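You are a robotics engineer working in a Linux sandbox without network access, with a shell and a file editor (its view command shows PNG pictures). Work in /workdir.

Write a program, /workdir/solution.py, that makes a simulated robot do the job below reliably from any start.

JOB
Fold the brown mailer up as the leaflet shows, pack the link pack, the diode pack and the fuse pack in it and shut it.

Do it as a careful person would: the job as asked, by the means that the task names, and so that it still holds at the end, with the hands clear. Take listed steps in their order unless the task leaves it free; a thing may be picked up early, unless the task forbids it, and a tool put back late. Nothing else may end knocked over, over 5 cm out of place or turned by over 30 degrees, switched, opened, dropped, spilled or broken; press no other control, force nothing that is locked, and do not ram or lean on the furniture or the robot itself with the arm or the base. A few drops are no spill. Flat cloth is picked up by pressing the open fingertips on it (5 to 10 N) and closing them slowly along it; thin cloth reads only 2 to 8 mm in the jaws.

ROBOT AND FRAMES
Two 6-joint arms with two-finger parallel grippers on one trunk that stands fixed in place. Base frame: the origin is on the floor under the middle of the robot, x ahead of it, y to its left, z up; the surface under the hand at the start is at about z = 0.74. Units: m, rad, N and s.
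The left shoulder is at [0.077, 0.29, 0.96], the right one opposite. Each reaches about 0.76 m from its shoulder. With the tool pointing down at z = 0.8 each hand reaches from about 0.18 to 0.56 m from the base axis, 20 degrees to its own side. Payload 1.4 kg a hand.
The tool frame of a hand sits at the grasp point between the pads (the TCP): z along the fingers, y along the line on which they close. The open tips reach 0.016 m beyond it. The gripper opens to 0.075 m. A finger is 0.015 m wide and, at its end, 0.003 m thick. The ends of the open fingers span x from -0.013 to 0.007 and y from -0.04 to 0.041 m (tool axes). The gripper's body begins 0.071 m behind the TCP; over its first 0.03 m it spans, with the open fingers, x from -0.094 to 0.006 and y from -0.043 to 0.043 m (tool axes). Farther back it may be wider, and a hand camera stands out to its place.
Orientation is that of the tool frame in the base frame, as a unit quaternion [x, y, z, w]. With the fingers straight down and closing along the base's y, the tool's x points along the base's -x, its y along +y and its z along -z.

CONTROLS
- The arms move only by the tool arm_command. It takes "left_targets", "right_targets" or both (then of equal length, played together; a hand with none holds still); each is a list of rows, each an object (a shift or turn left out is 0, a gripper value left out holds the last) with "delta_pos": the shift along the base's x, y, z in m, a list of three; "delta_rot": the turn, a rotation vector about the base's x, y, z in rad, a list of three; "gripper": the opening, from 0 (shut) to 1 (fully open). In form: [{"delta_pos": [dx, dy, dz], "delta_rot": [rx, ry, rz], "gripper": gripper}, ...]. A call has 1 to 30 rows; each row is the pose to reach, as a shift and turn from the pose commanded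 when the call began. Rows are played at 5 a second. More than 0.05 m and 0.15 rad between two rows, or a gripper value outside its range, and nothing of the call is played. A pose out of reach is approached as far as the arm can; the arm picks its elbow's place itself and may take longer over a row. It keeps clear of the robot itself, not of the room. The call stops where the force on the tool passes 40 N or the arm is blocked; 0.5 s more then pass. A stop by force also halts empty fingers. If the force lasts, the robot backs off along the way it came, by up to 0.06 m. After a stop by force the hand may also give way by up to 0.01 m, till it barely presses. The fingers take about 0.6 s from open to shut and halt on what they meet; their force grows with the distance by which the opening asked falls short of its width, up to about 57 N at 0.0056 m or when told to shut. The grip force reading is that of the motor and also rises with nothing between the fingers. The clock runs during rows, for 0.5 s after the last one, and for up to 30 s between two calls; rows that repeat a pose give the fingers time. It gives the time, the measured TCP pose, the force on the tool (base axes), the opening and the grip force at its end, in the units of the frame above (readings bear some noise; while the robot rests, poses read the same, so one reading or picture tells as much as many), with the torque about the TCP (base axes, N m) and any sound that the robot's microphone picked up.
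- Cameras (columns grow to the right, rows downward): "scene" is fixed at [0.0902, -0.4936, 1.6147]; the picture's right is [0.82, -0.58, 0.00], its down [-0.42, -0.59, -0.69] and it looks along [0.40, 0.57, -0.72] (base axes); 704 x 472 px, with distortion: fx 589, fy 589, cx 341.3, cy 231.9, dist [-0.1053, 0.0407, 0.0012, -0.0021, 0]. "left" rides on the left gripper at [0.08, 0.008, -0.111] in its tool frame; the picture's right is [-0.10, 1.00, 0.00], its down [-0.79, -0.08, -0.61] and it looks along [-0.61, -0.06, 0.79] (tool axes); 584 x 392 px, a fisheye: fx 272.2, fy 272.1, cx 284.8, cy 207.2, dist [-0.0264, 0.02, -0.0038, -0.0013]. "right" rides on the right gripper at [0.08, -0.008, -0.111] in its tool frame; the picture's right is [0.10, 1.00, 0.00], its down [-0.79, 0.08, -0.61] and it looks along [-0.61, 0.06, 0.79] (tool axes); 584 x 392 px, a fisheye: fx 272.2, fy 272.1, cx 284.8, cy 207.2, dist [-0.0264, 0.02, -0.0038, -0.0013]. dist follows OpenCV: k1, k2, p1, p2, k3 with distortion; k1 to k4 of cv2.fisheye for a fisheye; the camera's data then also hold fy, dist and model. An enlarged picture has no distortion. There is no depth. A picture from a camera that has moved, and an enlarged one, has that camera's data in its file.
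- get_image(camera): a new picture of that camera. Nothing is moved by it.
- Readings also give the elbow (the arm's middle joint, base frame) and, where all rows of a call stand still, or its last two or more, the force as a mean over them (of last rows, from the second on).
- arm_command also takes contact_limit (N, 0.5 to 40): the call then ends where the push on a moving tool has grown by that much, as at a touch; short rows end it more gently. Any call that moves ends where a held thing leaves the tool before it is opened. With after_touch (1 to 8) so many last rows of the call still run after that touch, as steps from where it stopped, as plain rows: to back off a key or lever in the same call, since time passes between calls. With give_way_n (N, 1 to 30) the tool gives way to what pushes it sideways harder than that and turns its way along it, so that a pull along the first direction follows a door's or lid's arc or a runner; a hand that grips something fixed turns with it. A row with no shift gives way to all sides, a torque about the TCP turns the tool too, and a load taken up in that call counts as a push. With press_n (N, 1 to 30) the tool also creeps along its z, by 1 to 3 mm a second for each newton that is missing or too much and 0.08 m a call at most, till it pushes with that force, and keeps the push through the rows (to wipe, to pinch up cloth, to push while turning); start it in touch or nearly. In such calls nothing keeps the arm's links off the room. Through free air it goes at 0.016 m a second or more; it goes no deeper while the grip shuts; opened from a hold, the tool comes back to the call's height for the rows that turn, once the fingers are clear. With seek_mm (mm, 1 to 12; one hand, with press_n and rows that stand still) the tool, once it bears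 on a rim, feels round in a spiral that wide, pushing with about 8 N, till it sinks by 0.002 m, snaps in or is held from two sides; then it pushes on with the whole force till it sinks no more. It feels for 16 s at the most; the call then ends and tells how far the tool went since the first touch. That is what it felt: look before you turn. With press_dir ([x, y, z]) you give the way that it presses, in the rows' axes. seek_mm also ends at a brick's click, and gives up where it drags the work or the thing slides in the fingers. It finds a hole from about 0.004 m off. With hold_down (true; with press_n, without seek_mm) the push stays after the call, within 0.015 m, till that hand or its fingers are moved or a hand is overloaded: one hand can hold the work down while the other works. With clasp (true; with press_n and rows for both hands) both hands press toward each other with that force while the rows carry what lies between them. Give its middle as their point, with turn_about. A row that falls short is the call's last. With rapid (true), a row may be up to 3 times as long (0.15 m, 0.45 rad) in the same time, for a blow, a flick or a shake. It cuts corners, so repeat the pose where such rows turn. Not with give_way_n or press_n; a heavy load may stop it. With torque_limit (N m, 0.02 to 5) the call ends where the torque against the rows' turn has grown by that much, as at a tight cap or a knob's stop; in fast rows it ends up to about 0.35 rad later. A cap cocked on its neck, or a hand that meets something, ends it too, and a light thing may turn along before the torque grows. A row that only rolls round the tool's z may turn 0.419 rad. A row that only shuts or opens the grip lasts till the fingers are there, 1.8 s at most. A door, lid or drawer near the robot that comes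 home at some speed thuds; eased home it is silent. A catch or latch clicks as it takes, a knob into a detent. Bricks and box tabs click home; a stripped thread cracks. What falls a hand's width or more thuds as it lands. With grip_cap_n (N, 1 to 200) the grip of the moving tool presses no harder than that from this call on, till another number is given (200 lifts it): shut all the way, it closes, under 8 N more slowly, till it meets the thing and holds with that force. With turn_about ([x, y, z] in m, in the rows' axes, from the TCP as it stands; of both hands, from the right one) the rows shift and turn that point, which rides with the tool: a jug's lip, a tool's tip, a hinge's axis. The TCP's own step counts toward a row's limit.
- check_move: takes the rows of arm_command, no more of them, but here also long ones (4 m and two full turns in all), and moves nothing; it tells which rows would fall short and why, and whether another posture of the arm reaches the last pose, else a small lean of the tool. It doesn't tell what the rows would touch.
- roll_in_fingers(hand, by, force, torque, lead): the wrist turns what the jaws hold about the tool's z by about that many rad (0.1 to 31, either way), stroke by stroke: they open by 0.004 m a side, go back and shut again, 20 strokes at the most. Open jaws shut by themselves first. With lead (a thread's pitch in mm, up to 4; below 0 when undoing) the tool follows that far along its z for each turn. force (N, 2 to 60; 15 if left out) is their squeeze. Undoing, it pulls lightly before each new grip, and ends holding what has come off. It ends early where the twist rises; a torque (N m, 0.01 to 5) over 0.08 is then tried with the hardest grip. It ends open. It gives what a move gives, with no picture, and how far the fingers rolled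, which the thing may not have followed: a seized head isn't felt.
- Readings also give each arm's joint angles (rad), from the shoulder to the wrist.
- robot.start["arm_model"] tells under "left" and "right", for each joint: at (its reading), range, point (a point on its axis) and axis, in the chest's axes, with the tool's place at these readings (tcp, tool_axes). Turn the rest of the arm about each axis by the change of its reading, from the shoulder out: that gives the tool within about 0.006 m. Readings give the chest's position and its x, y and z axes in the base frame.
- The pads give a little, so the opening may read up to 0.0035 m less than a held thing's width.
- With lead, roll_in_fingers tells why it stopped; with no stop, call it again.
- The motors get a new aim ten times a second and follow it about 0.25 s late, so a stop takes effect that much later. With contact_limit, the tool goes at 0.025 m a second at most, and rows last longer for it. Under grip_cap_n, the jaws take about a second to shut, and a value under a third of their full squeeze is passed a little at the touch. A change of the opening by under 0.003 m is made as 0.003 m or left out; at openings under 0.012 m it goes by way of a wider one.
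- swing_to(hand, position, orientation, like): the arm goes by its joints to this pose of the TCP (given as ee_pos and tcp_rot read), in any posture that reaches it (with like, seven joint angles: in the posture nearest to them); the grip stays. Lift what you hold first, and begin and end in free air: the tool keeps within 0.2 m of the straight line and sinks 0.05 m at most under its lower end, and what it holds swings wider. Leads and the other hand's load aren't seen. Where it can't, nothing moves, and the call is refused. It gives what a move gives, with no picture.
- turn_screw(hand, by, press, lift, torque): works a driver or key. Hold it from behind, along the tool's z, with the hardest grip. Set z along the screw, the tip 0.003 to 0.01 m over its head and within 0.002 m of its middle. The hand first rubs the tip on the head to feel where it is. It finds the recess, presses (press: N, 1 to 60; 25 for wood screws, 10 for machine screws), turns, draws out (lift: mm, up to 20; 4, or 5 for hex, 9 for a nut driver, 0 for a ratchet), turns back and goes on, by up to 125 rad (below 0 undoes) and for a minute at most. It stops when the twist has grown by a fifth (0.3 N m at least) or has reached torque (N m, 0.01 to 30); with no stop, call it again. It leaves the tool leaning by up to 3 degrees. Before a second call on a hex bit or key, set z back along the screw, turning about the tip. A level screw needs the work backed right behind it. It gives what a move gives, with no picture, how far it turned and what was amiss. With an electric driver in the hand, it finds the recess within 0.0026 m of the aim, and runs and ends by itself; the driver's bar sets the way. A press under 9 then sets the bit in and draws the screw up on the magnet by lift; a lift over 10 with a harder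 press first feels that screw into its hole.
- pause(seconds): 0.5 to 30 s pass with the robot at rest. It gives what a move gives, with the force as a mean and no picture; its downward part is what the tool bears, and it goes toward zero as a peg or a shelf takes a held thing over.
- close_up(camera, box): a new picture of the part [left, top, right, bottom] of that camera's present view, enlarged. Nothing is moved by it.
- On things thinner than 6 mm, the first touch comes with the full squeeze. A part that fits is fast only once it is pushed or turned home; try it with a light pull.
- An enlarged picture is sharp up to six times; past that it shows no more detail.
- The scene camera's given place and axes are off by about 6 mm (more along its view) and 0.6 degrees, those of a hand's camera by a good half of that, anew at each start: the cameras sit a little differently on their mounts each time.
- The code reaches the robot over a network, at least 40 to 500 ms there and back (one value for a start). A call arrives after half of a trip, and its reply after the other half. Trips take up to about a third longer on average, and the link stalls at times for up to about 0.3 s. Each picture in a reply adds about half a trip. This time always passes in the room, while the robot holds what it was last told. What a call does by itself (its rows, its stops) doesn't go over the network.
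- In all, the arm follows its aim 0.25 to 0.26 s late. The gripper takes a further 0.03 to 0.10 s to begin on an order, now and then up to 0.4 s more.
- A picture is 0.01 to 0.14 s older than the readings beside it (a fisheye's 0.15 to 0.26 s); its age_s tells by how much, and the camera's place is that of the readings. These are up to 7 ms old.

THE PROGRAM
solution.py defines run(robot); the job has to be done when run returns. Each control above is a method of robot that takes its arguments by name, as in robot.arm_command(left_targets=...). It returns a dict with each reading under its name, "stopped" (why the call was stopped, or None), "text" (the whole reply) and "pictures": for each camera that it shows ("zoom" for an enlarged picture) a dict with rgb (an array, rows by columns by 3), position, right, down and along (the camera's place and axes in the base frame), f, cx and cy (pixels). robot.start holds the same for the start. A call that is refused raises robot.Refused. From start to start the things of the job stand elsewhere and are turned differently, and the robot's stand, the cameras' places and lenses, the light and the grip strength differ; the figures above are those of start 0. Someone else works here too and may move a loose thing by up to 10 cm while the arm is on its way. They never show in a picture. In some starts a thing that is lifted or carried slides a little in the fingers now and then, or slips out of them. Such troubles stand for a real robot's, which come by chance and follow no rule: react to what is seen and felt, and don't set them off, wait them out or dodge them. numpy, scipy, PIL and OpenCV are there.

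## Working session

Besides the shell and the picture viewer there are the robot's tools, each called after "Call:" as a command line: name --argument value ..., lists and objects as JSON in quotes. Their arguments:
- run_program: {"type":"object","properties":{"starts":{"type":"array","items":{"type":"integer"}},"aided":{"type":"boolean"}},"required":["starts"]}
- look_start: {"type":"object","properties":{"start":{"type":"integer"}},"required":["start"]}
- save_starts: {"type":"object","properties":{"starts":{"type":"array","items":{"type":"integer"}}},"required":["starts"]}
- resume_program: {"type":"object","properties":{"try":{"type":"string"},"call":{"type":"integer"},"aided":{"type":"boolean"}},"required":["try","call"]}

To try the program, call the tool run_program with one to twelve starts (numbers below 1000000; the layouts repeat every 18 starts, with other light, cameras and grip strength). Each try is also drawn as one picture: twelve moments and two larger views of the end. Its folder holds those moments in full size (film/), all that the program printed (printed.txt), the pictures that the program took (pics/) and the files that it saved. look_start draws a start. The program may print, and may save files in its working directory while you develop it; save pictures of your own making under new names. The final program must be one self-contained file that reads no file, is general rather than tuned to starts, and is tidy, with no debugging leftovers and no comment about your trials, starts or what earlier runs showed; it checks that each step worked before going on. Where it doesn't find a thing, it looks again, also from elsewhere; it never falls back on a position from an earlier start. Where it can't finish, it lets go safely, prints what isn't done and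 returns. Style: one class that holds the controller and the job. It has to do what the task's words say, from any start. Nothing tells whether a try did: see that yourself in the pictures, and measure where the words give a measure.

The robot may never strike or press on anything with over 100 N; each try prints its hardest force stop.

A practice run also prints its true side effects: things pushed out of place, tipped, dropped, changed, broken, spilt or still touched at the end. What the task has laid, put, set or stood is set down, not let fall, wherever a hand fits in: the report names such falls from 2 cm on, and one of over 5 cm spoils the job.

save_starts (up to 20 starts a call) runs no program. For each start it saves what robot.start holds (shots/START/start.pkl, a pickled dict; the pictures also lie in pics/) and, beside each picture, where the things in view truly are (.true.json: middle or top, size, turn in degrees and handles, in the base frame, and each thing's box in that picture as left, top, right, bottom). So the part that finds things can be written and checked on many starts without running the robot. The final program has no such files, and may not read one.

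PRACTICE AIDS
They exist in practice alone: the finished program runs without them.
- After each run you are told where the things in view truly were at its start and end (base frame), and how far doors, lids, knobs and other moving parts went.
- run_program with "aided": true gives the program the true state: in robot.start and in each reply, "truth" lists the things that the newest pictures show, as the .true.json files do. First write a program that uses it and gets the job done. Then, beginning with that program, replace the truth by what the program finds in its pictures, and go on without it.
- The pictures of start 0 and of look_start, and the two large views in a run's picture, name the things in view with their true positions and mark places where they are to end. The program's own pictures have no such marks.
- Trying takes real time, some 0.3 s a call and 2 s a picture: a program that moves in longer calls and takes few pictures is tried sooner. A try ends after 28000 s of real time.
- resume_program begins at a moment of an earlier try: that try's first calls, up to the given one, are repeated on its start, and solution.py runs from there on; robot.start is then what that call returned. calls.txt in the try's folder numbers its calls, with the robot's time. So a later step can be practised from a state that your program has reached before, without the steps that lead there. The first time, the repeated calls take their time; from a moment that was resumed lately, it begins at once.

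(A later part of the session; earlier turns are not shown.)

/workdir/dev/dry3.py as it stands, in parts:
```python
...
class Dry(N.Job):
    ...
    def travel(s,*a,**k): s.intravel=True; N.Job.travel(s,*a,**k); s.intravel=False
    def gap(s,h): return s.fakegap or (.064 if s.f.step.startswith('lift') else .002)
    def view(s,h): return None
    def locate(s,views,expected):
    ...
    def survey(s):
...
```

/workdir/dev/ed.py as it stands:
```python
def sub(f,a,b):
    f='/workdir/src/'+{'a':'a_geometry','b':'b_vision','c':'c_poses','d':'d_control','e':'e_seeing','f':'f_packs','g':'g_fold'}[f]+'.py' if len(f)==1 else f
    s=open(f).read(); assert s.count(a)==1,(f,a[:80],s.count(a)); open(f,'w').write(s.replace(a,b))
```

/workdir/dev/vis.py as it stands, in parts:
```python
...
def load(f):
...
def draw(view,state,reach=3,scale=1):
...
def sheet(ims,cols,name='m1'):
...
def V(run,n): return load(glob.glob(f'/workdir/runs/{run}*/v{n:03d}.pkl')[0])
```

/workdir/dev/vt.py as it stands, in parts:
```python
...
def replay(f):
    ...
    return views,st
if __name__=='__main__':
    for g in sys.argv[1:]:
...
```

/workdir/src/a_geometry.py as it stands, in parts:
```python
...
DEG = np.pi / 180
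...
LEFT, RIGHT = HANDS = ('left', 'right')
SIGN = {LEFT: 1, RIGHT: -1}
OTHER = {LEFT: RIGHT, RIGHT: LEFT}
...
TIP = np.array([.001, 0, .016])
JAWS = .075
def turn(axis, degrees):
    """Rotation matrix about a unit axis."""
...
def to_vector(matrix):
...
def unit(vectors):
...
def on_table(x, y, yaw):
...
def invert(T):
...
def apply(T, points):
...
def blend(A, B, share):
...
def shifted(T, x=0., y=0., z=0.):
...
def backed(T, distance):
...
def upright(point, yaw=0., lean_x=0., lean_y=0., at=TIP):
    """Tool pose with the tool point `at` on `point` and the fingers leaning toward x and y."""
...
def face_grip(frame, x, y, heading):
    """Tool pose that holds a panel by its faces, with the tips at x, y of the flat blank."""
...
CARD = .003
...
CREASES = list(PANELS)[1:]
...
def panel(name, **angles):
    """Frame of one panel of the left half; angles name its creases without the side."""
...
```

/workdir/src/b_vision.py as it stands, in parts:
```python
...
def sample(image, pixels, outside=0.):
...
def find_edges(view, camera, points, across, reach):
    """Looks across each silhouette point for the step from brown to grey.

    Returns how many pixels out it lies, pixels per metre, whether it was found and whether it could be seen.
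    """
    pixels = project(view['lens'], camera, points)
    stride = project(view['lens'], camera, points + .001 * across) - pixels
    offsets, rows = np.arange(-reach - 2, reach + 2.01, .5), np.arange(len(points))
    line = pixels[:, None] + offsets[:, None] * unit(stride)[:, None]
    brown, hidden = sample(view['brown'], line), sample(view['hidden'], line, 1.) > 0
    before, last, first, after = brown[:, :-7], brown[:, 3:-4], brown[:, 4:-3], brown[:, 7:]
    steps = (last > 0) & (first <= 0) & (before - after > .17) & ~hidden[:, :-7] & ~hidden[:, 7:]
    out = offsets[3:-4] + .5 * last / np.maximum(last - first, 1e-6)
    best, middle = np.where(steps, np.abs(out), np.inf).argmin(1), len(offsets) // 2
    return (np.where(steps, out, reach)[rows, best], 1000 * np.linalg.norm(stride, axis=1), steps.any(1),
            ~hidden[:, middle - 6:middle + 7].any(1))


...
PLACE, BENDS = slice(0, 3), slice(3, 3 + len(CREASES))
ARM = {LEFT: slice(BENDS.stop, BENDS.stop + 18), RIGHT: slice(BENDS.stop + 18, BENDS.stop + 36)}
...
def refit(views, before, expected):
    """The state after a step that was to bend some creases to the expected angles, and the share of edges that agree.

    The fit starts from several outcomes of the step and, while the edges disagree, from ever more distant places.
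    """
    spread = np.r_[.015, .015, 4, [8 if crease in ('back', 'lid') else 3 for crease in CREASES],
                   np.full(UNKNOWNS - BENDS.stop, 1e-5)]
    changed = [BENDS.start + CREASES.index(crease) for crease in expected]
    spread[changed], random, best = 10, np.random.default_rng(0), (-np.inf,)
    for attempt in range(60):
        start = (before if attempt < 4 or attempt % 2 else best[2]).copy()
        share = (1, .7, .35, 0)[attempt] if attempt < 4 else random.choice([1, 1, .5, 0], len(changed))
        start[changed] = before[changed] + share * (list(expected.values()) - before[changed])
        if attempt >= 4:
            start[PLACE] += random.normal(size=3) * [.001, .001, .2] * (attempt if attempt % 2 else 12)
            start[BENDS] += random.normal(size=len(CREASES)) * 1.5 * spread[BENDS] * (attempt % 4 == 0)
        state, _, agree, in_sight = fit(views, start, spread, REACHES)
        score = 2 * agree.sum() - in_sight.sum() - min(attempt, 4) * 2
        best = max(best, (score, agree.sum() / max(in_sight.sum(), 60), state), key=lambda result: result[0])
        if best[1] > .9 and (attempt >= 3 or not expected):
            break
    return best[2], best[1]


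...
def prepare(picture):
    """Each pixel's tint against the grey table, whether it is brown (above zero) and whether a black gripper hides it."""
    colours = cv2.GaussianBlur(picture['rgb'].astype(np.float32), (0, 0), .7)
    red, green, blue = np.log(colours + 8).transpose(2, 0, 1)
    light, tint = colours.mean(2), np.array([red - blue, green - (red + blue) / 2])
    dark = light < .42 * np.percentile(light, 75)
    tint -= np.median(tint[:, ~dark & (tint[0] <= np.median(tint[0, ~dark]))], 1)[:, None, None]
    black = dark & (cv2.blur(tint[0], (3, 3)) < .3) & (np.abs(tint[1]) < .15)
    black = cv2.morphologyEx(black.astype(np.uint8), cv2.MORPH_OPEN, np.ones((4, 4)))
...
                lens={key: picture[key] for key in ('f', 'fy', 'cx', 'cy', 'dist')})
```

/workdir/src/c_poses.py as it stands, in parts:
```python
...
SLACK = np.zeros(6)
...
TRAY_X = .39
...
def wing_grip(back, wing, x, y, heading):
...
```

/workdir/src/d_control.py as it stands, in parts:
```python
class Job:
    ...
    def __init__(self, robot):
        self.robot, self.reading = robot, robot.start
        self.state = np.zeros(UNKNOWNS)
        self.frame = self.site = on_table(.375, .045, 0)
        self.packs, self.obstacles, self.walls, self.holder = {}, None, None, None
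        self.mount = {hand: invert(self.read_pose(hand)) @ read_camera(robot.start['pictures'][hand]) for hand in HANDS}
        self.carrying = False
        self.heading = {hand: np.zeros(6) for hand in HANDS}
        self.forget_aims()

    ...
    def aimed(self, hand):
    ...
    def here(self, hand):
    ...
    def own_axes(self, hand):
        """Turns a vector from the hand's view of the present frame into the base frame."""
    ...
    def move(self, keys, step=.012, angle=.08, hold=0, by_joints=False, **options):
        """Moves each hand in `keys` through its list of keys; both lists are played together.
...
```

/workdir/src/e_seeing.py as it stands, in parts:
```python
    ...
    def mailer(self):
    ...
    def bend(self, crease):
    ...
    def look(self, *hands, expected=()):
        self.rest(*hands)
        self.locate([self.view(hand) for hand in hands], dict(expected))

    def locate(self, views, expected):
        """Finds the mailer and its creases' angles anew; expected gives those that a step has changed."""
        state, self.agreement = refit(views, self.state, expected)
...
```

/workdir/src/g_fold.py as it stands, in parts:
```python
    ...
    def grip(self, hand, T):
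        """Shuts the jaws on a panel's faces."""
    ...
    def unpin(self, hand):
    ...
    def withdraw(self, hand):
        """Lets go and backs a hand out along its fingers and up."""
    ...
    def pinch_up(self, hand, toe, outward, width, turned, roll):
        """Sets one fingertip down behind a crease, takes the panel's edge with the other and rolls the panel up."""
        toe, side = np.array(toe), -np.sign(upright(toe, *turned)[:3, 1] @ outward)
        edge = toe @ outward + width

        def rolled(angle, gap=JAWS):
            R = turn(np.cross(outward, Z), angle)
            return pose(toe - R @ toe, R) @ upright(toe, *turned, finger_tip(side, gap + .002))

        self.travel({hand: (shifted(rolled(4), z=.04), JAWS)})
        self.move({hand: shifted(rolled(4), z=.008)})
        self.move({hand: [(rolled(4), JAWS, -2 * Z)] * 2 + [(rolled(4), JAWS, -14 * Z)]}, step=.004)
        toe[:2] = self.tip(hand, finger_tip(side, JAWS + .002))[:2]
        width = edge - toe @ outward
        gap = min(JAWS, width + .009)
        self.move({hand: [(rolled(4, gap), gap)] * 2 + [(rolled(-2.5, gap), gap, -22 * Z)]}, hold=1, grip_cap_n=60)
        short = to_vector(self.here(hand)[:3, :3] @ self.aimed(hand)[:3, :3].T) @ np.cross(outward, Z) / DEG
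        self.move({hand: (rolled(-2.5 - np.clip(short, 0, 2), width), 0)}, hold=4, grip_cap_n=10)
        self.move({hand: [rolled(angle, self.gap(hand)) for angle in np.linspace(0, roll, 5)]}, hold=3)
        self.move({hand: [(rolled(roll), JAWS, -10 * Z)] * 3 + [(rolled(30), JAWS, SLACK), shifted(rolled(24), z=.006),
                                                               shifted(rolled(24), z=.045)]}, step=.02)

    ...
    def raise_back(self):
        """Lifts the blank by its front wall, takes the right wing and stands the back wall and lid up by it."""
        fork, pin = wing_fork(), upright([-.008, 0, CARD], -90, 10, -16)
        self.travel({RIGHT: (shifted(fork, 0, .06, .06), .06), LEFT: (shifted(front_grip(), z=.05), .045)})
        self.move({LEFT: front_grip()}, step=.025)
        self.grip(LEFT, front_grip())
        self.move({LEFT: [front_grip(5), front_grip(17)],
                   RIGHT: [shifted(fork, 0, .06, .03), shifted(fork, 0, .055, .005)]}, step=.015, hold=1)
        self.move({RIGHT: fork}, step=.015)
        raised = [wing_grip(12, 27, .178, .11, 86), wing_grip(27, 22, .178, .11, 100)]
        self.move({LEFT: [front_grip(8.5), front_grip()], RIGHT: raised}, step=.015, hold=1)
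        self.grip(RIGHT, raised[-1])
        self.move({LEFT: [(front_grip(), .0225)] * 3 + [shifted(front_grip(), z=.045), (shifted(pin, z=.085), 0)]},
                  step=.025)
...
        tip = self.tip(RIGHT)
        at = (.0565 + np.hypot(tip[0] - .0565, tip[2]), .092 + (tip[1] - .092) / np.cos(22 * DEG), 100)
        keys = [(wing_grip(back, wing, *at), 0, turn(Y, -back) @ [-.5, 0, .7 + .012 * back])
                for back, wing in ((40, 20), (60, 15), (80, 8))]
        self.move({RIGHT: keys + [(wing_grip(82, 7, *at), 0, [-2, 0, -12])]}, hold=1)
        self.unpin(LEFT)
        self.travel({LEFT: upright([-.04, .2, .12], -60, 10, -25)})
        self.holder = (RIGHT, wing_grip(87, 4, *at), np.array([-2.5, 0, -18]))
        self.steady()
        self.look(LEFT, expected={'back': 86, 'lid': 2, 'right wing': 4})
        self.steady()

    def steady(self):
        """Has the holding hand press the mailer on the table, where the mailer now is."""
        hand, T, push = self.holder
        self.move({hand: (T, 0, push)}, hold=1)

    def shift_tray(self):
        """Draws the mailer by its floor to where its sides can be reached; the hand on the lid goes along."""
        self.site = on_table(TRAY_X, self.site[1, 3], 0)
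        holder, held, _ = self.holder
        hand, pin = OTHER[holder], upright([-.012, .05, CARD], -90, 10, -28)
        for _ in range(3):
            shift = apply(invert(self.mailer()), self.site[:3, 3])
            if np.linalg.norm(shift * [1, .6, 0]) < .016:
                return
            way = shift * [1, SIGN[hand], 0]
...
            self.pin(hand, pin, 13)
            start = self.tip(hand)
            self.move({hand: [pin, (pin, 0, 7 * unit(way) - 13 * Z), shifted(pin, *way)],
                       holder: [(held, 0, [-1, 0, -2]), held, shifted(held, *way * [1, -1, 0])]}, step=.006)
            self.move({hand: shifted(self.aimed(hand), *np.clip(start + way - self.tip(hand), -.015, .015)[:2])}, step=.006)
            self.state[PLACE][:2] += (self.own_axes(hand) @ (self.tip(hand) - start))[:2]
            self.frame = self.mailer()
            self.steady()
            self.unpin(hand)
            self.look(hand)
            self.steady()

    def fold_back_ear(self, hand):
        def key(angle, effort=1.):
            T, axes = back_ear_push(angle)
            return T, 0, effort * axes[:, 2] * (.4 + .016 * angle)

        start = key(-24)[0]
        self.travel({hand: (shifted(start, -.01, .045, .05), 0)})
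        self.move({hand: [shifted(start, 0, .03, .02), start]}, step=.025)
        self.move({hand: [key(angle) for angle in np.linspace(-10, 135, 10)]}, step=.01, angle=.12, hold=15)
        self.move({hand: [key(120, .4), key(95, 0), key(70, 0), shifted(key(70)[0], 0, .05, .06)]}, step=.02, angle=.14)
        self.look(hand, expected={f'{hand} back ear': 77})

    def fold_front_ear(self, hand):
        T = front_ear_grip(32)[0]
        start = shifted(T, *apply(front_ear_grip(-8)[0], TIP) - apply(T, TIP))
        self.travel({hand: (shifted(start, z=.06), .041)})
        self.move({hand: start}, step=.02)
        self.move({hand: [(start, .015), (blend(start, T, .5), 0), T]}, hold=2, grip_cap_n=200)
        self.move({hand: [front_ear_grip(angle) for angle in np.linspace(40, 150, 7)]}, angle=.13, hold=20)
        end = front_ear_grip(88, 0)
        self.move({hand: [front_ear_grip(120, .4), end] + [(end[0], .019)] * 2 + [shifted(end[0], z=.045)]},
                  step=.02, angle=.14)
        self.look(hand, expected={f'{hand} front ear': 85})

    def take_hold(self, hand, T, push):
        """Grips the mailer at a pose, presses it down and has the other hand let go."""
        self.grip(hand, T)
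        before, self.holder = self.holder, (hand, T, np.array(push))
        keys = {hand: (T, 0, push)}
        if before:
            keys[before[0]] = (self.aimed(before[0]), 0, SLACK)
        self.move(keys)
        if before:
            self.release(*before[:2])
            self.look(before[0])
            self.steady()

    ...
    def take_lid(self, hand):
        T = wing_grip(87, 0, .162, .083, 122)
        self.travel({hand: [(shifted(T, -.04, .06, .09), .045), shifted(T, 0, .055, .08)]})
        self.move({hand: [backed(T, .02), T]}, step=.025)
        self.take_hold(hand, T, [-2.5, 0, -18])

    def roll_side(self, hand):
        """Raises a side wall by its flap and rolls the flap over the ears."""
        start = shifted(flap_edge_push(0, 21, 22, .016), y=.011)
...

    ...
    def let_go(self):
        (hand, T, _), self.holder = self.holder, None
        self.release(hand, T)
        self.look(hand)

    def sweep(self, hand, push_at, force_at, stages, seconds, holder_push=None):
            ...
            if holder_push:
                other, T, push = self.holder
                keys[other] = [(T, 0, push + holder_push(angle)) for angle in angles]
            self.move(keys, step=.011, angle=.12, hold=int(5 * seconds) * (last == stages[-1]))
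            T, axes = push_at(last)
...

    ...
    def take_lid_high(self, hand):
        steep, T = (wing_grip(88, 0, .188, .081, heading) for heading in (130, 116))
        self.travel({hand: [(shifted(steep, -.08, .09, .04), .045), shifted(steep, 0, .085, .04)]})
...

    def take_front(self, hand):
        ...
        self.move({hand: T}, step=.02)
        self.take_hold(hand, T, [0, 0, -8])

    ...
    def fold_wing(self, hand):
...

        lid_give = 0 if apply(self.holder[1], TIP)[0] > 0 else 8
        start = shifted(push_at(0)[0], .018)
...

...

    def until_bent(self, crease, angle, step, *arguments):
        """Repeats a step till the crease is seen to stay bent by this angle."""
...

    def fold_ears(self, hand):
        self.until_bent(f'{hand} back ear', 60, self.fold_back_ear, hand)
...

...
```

View /workdir/pics/m1.png

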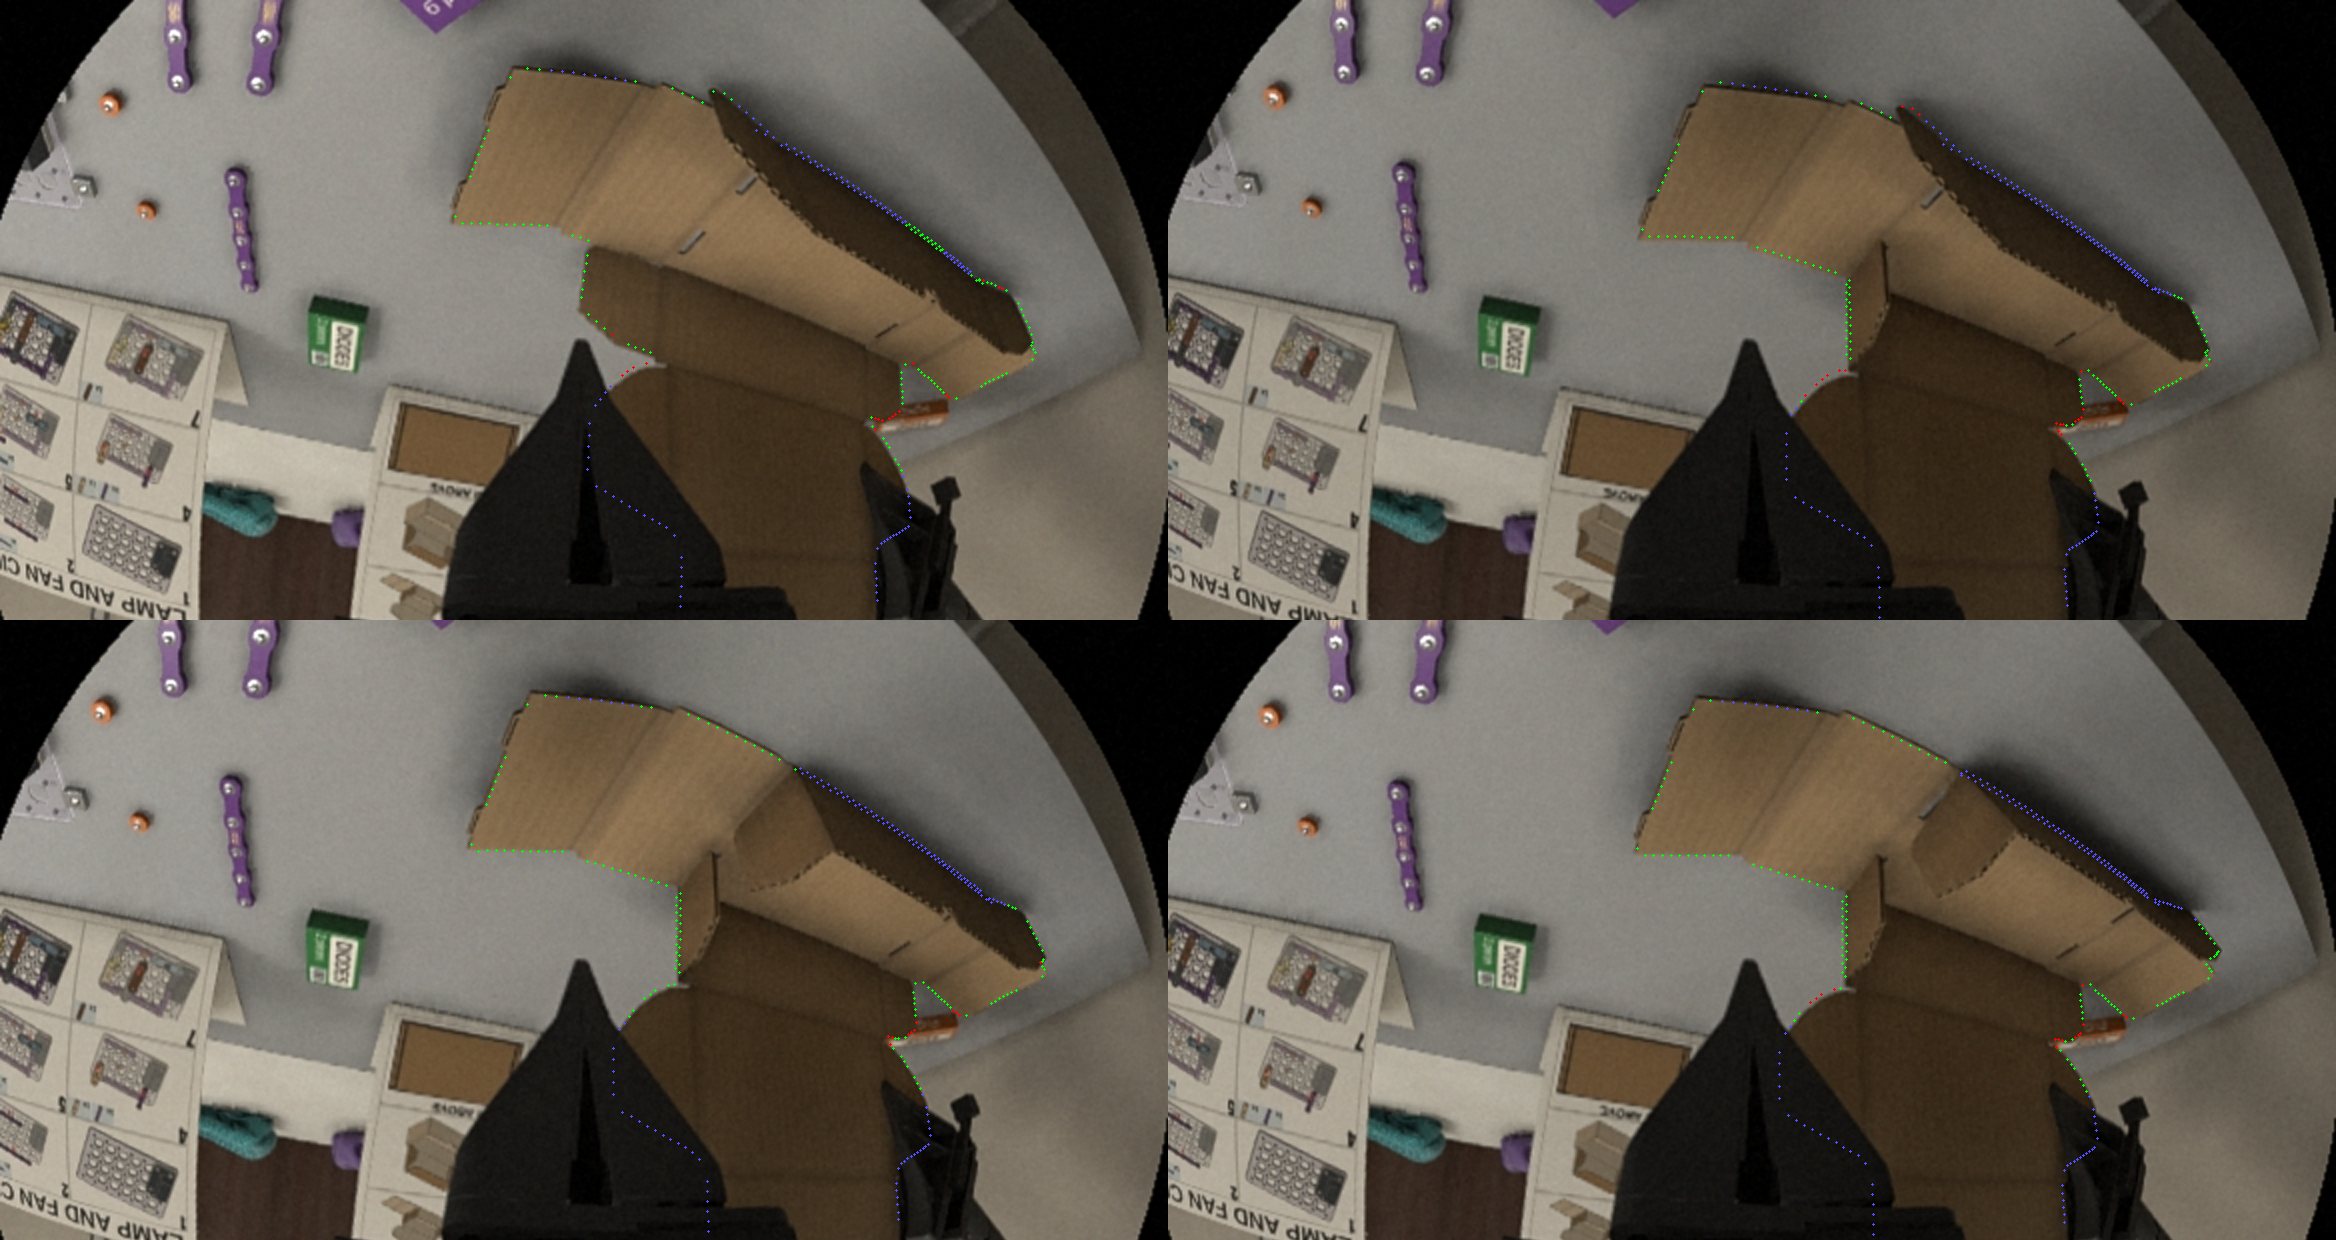

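```bash
cd /workdir; sed -n '60,64p' runs/064_start3/calls.txt | cut -c1-700; cat > /tmp/a.py <<'E'
exec(open('/workdir/dev/vis.py').read())
for run in ('064_start3','064_start0','064_start5','064_start10','064_start12'):
    s=pickle.load(open(f'/workdir/runs/{run}/survey.pkl','rb'))['state']
    for h in HANDS: print(run,h,np.round(s[ARM[h]][:6]/DEG,2),np.round(s[ARM[h]][6:9]*1e3,1),np.round(s[ARM[h]][9:12]/DEG,2),np.round(s[ARM[h]][12:15]*1e3,1),np.round(s[ARM[h]][15:]/DEG,2))
v=V('064_start3',30); L=v['light']; print(np.percentile(L,75), L[260:300,260:320].mean(), L[75:100,380:420].min(), np.sort(L[(v['brown']<0)&(np.arange(392)[:,None]<150)&(np.arange(584)>300)&(np.arange(584)<500)])[[5,50,200,500]])
E
python3 /tmp/a.py
```

```text
60 100.2 s arm_command
61 101.8 s arm_command
62 103.4 s arm_command
63 107.3 s arm_command
64 110.8 s arm_command
064_start3 left [ 0.03 -0.45  0.07 -1.68 -0.6   0.45] [ 2.7  2.5 -2. ] [-0.12  0.43  0.28] [-0.4  2.8  0.2] [ 0.33 -0.37 -0.  ]
064_start3 right [ 0.08 -0.4   0.32 -2.6  -0.43  1.51] [-2.5  2.2 -2.9] [-0.4   0.11  0.15] [-2.8 -2.9  1.1] [-0.2  -0.61  0.  ]
064_start0 left [-0.2  -0.27  0.07  0.01 -2.28 -2.77] [-2.7 -0.8  2. ] [-0.43 -0.27 -0.11] [-0.5  1.7 -0.1] [ 0.4  -0.47  0.  ]
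064_start0 right [-0.19 -0.01  0.05  1.04 -0.22 -1.22] [ 1.  -0.1  3.5] [-0.11  0.06  0.  ] [ 1.5 -1.5  0.5] [-0.24 -0.56 -0.  ]
064_start5 left [-0.17 -0.15  0.3  -1.96 -2.82 -0.33] [-2.5 -0.1  2.6] [-0.1   0.15  0.16] [2.1 1.  0.1] [ 0.16 -0.8   0.  ]
064_start5 right [ 0.   -0.22 -0.36 -1.58  1.66 -1.06] [-1.4  2.3 -2.1] [-0.06 -0.15 -0.12] [-5.2 -0.7 -0.5] [-0.35 -0.73 -0.  ]
064_start10 left [ 0.44 -0.13 -0.3  -0.14  1.25  1.75] [ 4.  -0.6 -0.1] [-0.38  0.34  0.17] [-1.9 -1.2 -0.6] [ 0.09 -0.45 -0.  ]
064_start10 right [ 0.42 -0.13  0.03  0.09  1.19  1.46] [-1.1  2.7  4.4] [ 0.03 -0.05  0.01] [0.2 1.2 1.1] [-0.28 -0.66  0.  ]
064_start12 left [-0.21 -0.41 -0.01  1.44 -2.06  1.49] [ 1.   2.1 -4. ] [ 0.03 -0.08 -0.11] [10.9  4.6 -0.4] [ 0.38 -0.12  0.  ]
064_start12 right [ 0.09 -0.36 -0.28 -3.86 -0.33  2.01] [ 0.5 -0.1 -0. ] [0.22 0.15 0.15] [-11.4  -4.6   1.5] [-0.49 -0.56  0.  ]
131.56882 16.38531 25.694109 [29.2364 33.4401 41.4278 47.4027]
```

View /workdir/runs/064_start10/film.png

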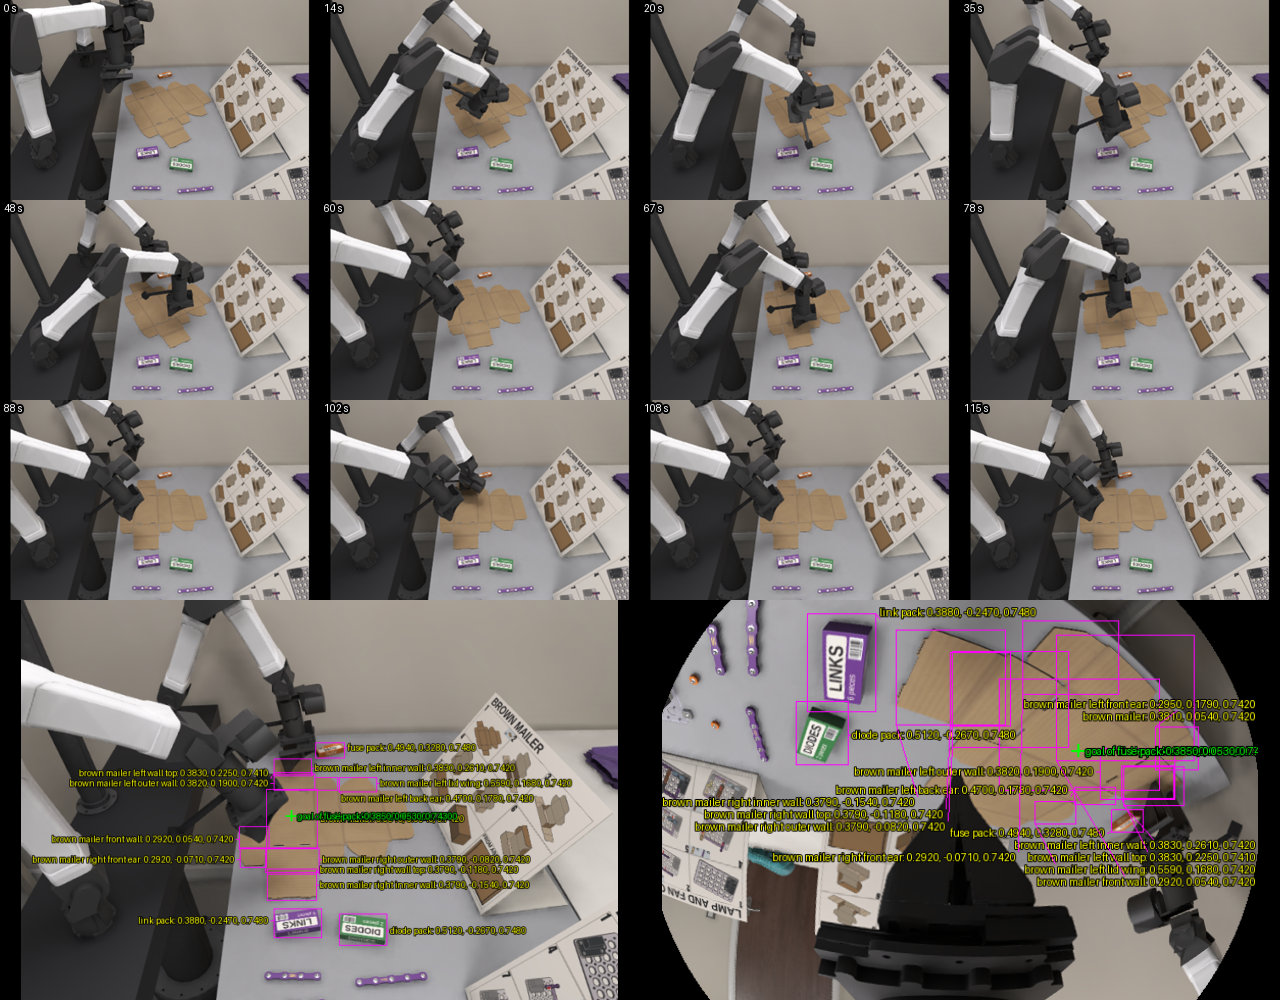

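```bash
cd /workdir; cat > /tmp/e.py <<'E'
exec(open('/workdir/dev/ed.py').read())
# vision
sub('b',"black = dark & (cv2.blur","black = (light < .27 * np.percentile(light, 75)) & (cv2.blur")
sub('b','''    return dict(light=light, tint=tint, brown=tint[0] - .23, hidden=cv2.dilate(black, np.ones((7, 7))).astype(np.float32),
''','''    orange = (cv2.blur(tint[0], (3, 3)) > .85).astype(np.uint8)
    hidden, foreign = (cv2.dilate(mask, np.ones((7, 7))).astype(np.float32) for mask in (black, black | orange))
    return dict(light=light, tint=tint, brown=tint[0] - .23, hidden=hidden, foreign=foreign,
''')
sub('b',"sample(view['hidden'], line, 1.) > 0\n    before","sample(view['foreign'], line, 1.) > 0\n    before")
sub('b',"score = 2 * agree.sum() - in_sight.sum() - min(attempt, 4) * 2","score = 1.3 * agree.sum() - in_sight.sum() - 6 * (attempt > 0)")
# pinch
s=open('/workdir/src/g_fold.py').read()
a=s.index("        self.move({hand: [(rolled(4, gap), gap)] * 2"); b=s.index("        self.move({hand: [(rolled(roll), JAWS, -10")
s=s[:a]+'''        self.move({hand: [(rolled(4, gap), gap), rolled(1, gap), rolled(-2.5, gap)]}, hold=1, grip_cap_n=20)
        short = to_vector(self.here(hand)[:3, :3] @ self.aimed(hand)[:3, :3].T) @ np.cross(outward, Z) / DEG
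        flat = -2.5 - np.clip(short, 0, 3)
        self.move({hand: [(rolled(flat, gap), gap, -19 * Z), (rolled(flat, width), 0)]}, hold=2, grip_cap_n=10)
        # The outer finger slides up to the edge as its load goes over to the other one.
        self.move({hand: [rolled(angle, width) for angle in np.linspace(flat, 5, 11)]})
        self.move({hand: [rolled(angle, self.gap(hand)) for angle in np.linspace(12, roll, 4)]}, hold=3)
'''+s[b:]
a=s.index("        self.pin(LEFT, pin, 16)"); b=s.index("    def shift_tray")
s=s[:a]+'''        self.pin(LEFT, pin, 16)
        self.locate([self.view(LEFT)], {'back': 22, 'lid': 4, 'right wing': 22})
        tip = self.tip(RIGHT)
        at = (.0565 + np.hypot(tip[0] - .0565, tip[2]), .092 + (tip[1] - .092) / np.cos(22 * DEG), 100)
        self.move({RIGHT: [(wing_grip(back, wing, *at), 0, turn(Y, -back) @ [-.5, 0, .7 + .024 * back])
                           for back, wing in ((40, 20), (60, 15), (82, 7))]}, hold=1)
        lag = np.clip(self.aimed(RIGHT)[0, 3] - self.here(RIGHT)[0, 3] - .003, -.01, 0)
        self.move({RIGHT: (shifted(wing_grip(83, 7, *at), lag), 0, [-3, 0, -11])})
        self.unpin(LEFT)
        self.travel({LEFT: upright([-.04, .2, .12], -60, 10, -25)})
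        self.holder, self.hold, self.hold_push, self.hold_lead = RIGHT, wing_grip(88, 4, *at), np.array([-3, 0, -14]), lag
        self.steady()
        self.look(LEFT, expected={'back': 86, 'lid': 2, 'right wing': 4})

    def steady(self):
        """Has the holding hand press the mailer on the table, where the mailer now is."""
        self.move({self.holder: (shifted(self.hold, self.hold_lead), 0, self.hold_push)}, hold=1)

    def straighten(self):
        """Moves the holding hand so that the back wall, as last seen, comes upright."""
        error = self.bend('back') - 89
        if abs(error) > 2.5 and min(self.bend(f'{hand} top') for hand in HANDS) < 60:
            self.hold_lead = np.clip(self.hold_lead + .001 * error, -.016, .005)
        self.steady()

'''+s[b:]
a=s.index("    def shift_tray"); b=s.index("    def fold_back_ear")
s=s[:a]+'''    def shift_tray(self):
        """Draws the mailer by its floor to where its sides can be reached; the hand on the lid goes along."""
        self.site = on_table(TRAY_X, self.site[1, 3], 0)
        hand, pin = OTHER[self.holder], upright([-.012, .05, CARD], -90, 10, -28)
        for _ in range(4):
            shift = apply(invert(self.mailer()), self.site[:3, 3])
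            if np.linalg.norm(shift * [1, .6, 0]) < .016:
                return
            way, held = shift * [1, SIGN[hand], 0], shifted(self.hold, self.hold_lead)
            self.travel({hand: (shifted(pin, z=.1), 0)})
            self.pin(hand, pin, 9)
            start, extra = self.tip(hand), .005 * unit(way)
            self.move({hand: [pin, (pin, 0, 6 * unit(way) - 9 * Z), shifted(pin, *way + 2 * extra)],
                       self.holder: [(held, 0, [-3, 0, 0]), held, shifted(held, *way * [1, -1, 0])]}, step=.006)
            lag = np.clip(start + way + extra - self.tip(hand), -.015, .015)
            self.move({hand: shifted(self.aimed(hand), *lag[:2])}, step=.006)
            self.state[PLACE][:2] += (self.own_axes(hand) @ (self.tip(hand) - start - extra))[:2]
            self.frame = self.mailer()
            self.steady()
            self.unpin(hand)
            self.look(hand)

'''+s[b:]
s=s.replace('''        self.move({hand: [(start, .015), (blend(start, T, .5), 0), T]}, hold=2, grip_cap_n=200)
''','''        self.move({hand: [(start, .015), (blend(start, T, .5), 0)]})
        self.grip(hand, T)
''')
s=s.replace('''        self.look(hand, expected={f'{hand} front ear': 85})
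''','''        self.state[BENDS][CREASES.index(f'{hand} front ear')] = 85
        self.look(hand)
''')
a=s.index("    def take_hold"); b=s.index("    def roll_side")
s=s[:a]+'''    def take_hold(self, hand, T, push, lead=0.):
        """Presses the mailer down with a hand that has gripped it, and has the other hand let go."""
        other, keys = self.holder, {hand: (shifted(T, lead), 0, push)}
        if other:
            keys[other] = (self.here(other), 0, SLACK)
        self.move(keys)
        held, self.holder, self.hold, self.hold_push, self.hold_lead = self.hold, hand, T, np.array(push), lead
        if other:
            self.release(other, held)
            self.look(other)

    def release(self, hand, held):
        """Opens a holding hand and takes it off the lid or the front wall."""
        T, on_lid = self.here(hand), apply(held, TIP)[0] > 0
        self.move({hand: [(T, 0, SLACK)] + [(T, .035)] * 3 + [shifted(T, 0, .055 * on_lid, .08)]}, step=.025)

    def lid_grip(self, x, y, heading):
        """Grip on the lid as it now stands, over the wing."""
        return face_grip(panel('lid', back=self.bend('back'), lid=self.bend('lid')), x, y, -heading)

    def take_lid(self, hand):
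        T = self.lid_grip(.162, .083, 122)
        self.travel({hand: [(shifted(T, -.04, .06, .09), .055), shifted(T, 0, .055, .08)]})
        self.move({hand: [backed(T, .02), T]}, step=.025)
        self.grip(hand, T)
        self.take_hold(hand, wing_grip(88, 0, .162, .083, 122), [-3, 0, -18], -.003)

'''+s[b:]
s=s.replace('''        (hand, T, _), self.holder = self.holder, None
        self.release(hand, T)
''','''        hand, self.holder = self.holder, None
        self.release(hand, self.hold)
''')
s=s.replace('''                other, T, push = self.holder
                keys[other] = [(T, 0, push + holder_push(angle)) for angle in angles]
''','''                keys[self.holder] = [(self.hold, 0, self.hold_push + holder_push(angle)) for angle in angles]
''')
s=s.replace('''        self.move({hand: [backed(T, .02), T]}, step=.025)
        self.take_hold(hand, T, [0, 0, -12])
''','''        self.move({hand: [backed(T, .02), T]}, step=.025)
        self.grip(hand, T)
        self.take_hold(hand, wing_grip(88, 0, .188, .081, 116), [0, 0, -12])
''')
s=s.replace("steep, T = (wing_grip(88, 0, .188, .081, heading) for heading in (130, 116))","steep, T = (self.lid_grip(.188, .081, heading) for heading in (130, 116))")
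s=s.replace('''        self.take_hold(hand, T, [0, 0, -8])''','''        self.grip(hand, T)
        self.take_hold(hand, T, [0, 0, -8])''')
s=s.replace("apply(self.holder[1], TIP)","apply(self.hold, TIP)")
a=s.index("    def until_bent"); b=s.index("    def fold_ears")
s=s[:a]+'''    def recover(self):
        """After a mishap: renews the hold on the mailer, takes the free hands away and looks."""
        self.carrying, self.frame = False, self.mailer()
        if self.holder:
            self.steady()
        free = [hand for hand in HANDS if hand != self.holder]
        for hand in free:
            self.withdraw(hand)
        self.look(*free)

    def until_bent(self, crease, angle, step, *arguments):
        """Repeats a step till the crease is seen to stay bent by this angle."""
        for _ in range(4):
            if self.bend(crease) >= angle:
                return
            try:
                step(*arguments)
            except RuntimeError as error:
                print(f'Trying the {crease} again: {error}')
                self.recover()
        if self.bend(crease) < angle:
            raise RuntimeError(f'the {crease} would not stay folded')

'''+s[b:]
open('/workdir/src/g_fold.py','w').write(s)
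sub('d',"self.packs, self.obstacles, self.walls, self.holder = {}, None, None, None","self.packs, self.obstacles, self.walls = {}, None, None\n        self.holder, self.hold, self.hold_push, self.hold_lead = None, None, None, 0.")
sub('e',"for hand in hands], dict(expected))\n","for hand in hands], dict(expected))\n        if self.holder:\n            self.straighten()\n")
E
python3 /tmp/e.py; python3 dev/vt.py 064_start3 064_start12| grep -v "bring"; python3 dev/dry3.py 3 | tail -30
```

```text
064_start3/loc021 lift the left fl [ 0.5 -0.8  0.7] was [1. 1. 1.] 0.96 0.3s  li=21/18
064_start3/loc022 lift the right f [2.5 1.4 0.4] was [-1. -3.  1.] 0.96 0.3s  
064_start3/loc023 lift the front [ 2.9  2.3 -0.1] was [-1.  1. -1.] 0.97 0.3s  
064_start3/loc024 raise the front [ 1.5 -0.   0.6] was [3. 1. 1.] 0.98 0.5s  
064_start3/loc026 raise the back [ 2.  -0.9  0.2] was [-3.  3.  1.] 0.99 0.3s  rfe=-13/-9
064_start3/loc027 take lid left [1.5 1.5 0.2] was [-2. -1.  1.] 0.96 0.1s  lfe=-13/-10 rw=7/4
064_start3/loc028 shift [ 3.3  1.8 -0.1] was [-8.  1.  1.] 0.97 0.1s  lid=8/12 rw=7/4
064_start3/loc029 right ears [ 1.6  1.4 -0.3] was [ 0.  2. -1.] 0.97 0.3s  lid=6/10 lfe=-13/-10 lw=1/-2
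064_start3/loc030 right ears [2.7 1.5 0.1] was [-2.  2.  1.] 0.98 0.3s  
064_start3/loc031 right ears [ 4.2  1.8 -0.1] was [3. 2. 0.] 0.92 0.3s  lw=1/-2 rfe=89/85
064_start12/loc023 lift the left fl [0.5 0.7 0. ] was [-4.  2. -2.] 0.95 0.3s  li=21/16
064_start12/loc024 lift the right f [ 1.6  1.8 -0.4] was [-1. -4.  0.] 0.97 0.3s  
064_start12/loc025 lift the front [ 1.3  2.2 -0. ] was [-2.  1. -0.] 0.97 0.3s  
064_start12/loc026 raise the front [-0.4  0.5 -0.4] was [ 1.  2. -0.] 0.97 0.5s  
064_start12/loc028 raise the back [ 1.2 -0.1 -0.3] was [-8.  4.  1.] 0.99 0.3s  rw=7/4
  slide fuse pack [  0.44   0.3  -44.  ] [ 0.04  -0.016] left lean 10
  site [0.352 0.05 ]
  !! raise the front call 52 table left -1.72 row 3/7
  slide link pack [  0.27  -0.22 149.  ] [0.056 0.   ] right lean 10
t 630 calls 239
```

```bash
cd /workdir; cat > /tmp/a.py <<'E'
exec(open('/workdir/dev/vt.py').read().split("if __name__")[0])
ims=[]
for f in ('064_start12/loc023','064_start3/loc022'):
    vs,st=replay(f'/workdir/runs/{f}.pkl'); ims.append(draw(vs[0],st,scale=2)[:560])
sheet(ims,2)
E
python3 /tmp/a.py
```

```text
064_start12/loc023 lift the left fl [0.5 0.7 0. ] was [-4.  2. -2.] 0.95 0.3s  li=21/16
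064_start3/loc022 lift the right f [2.5 1.4 0.4] was [-1. -3.  1.] 0.96 0.3s  
```

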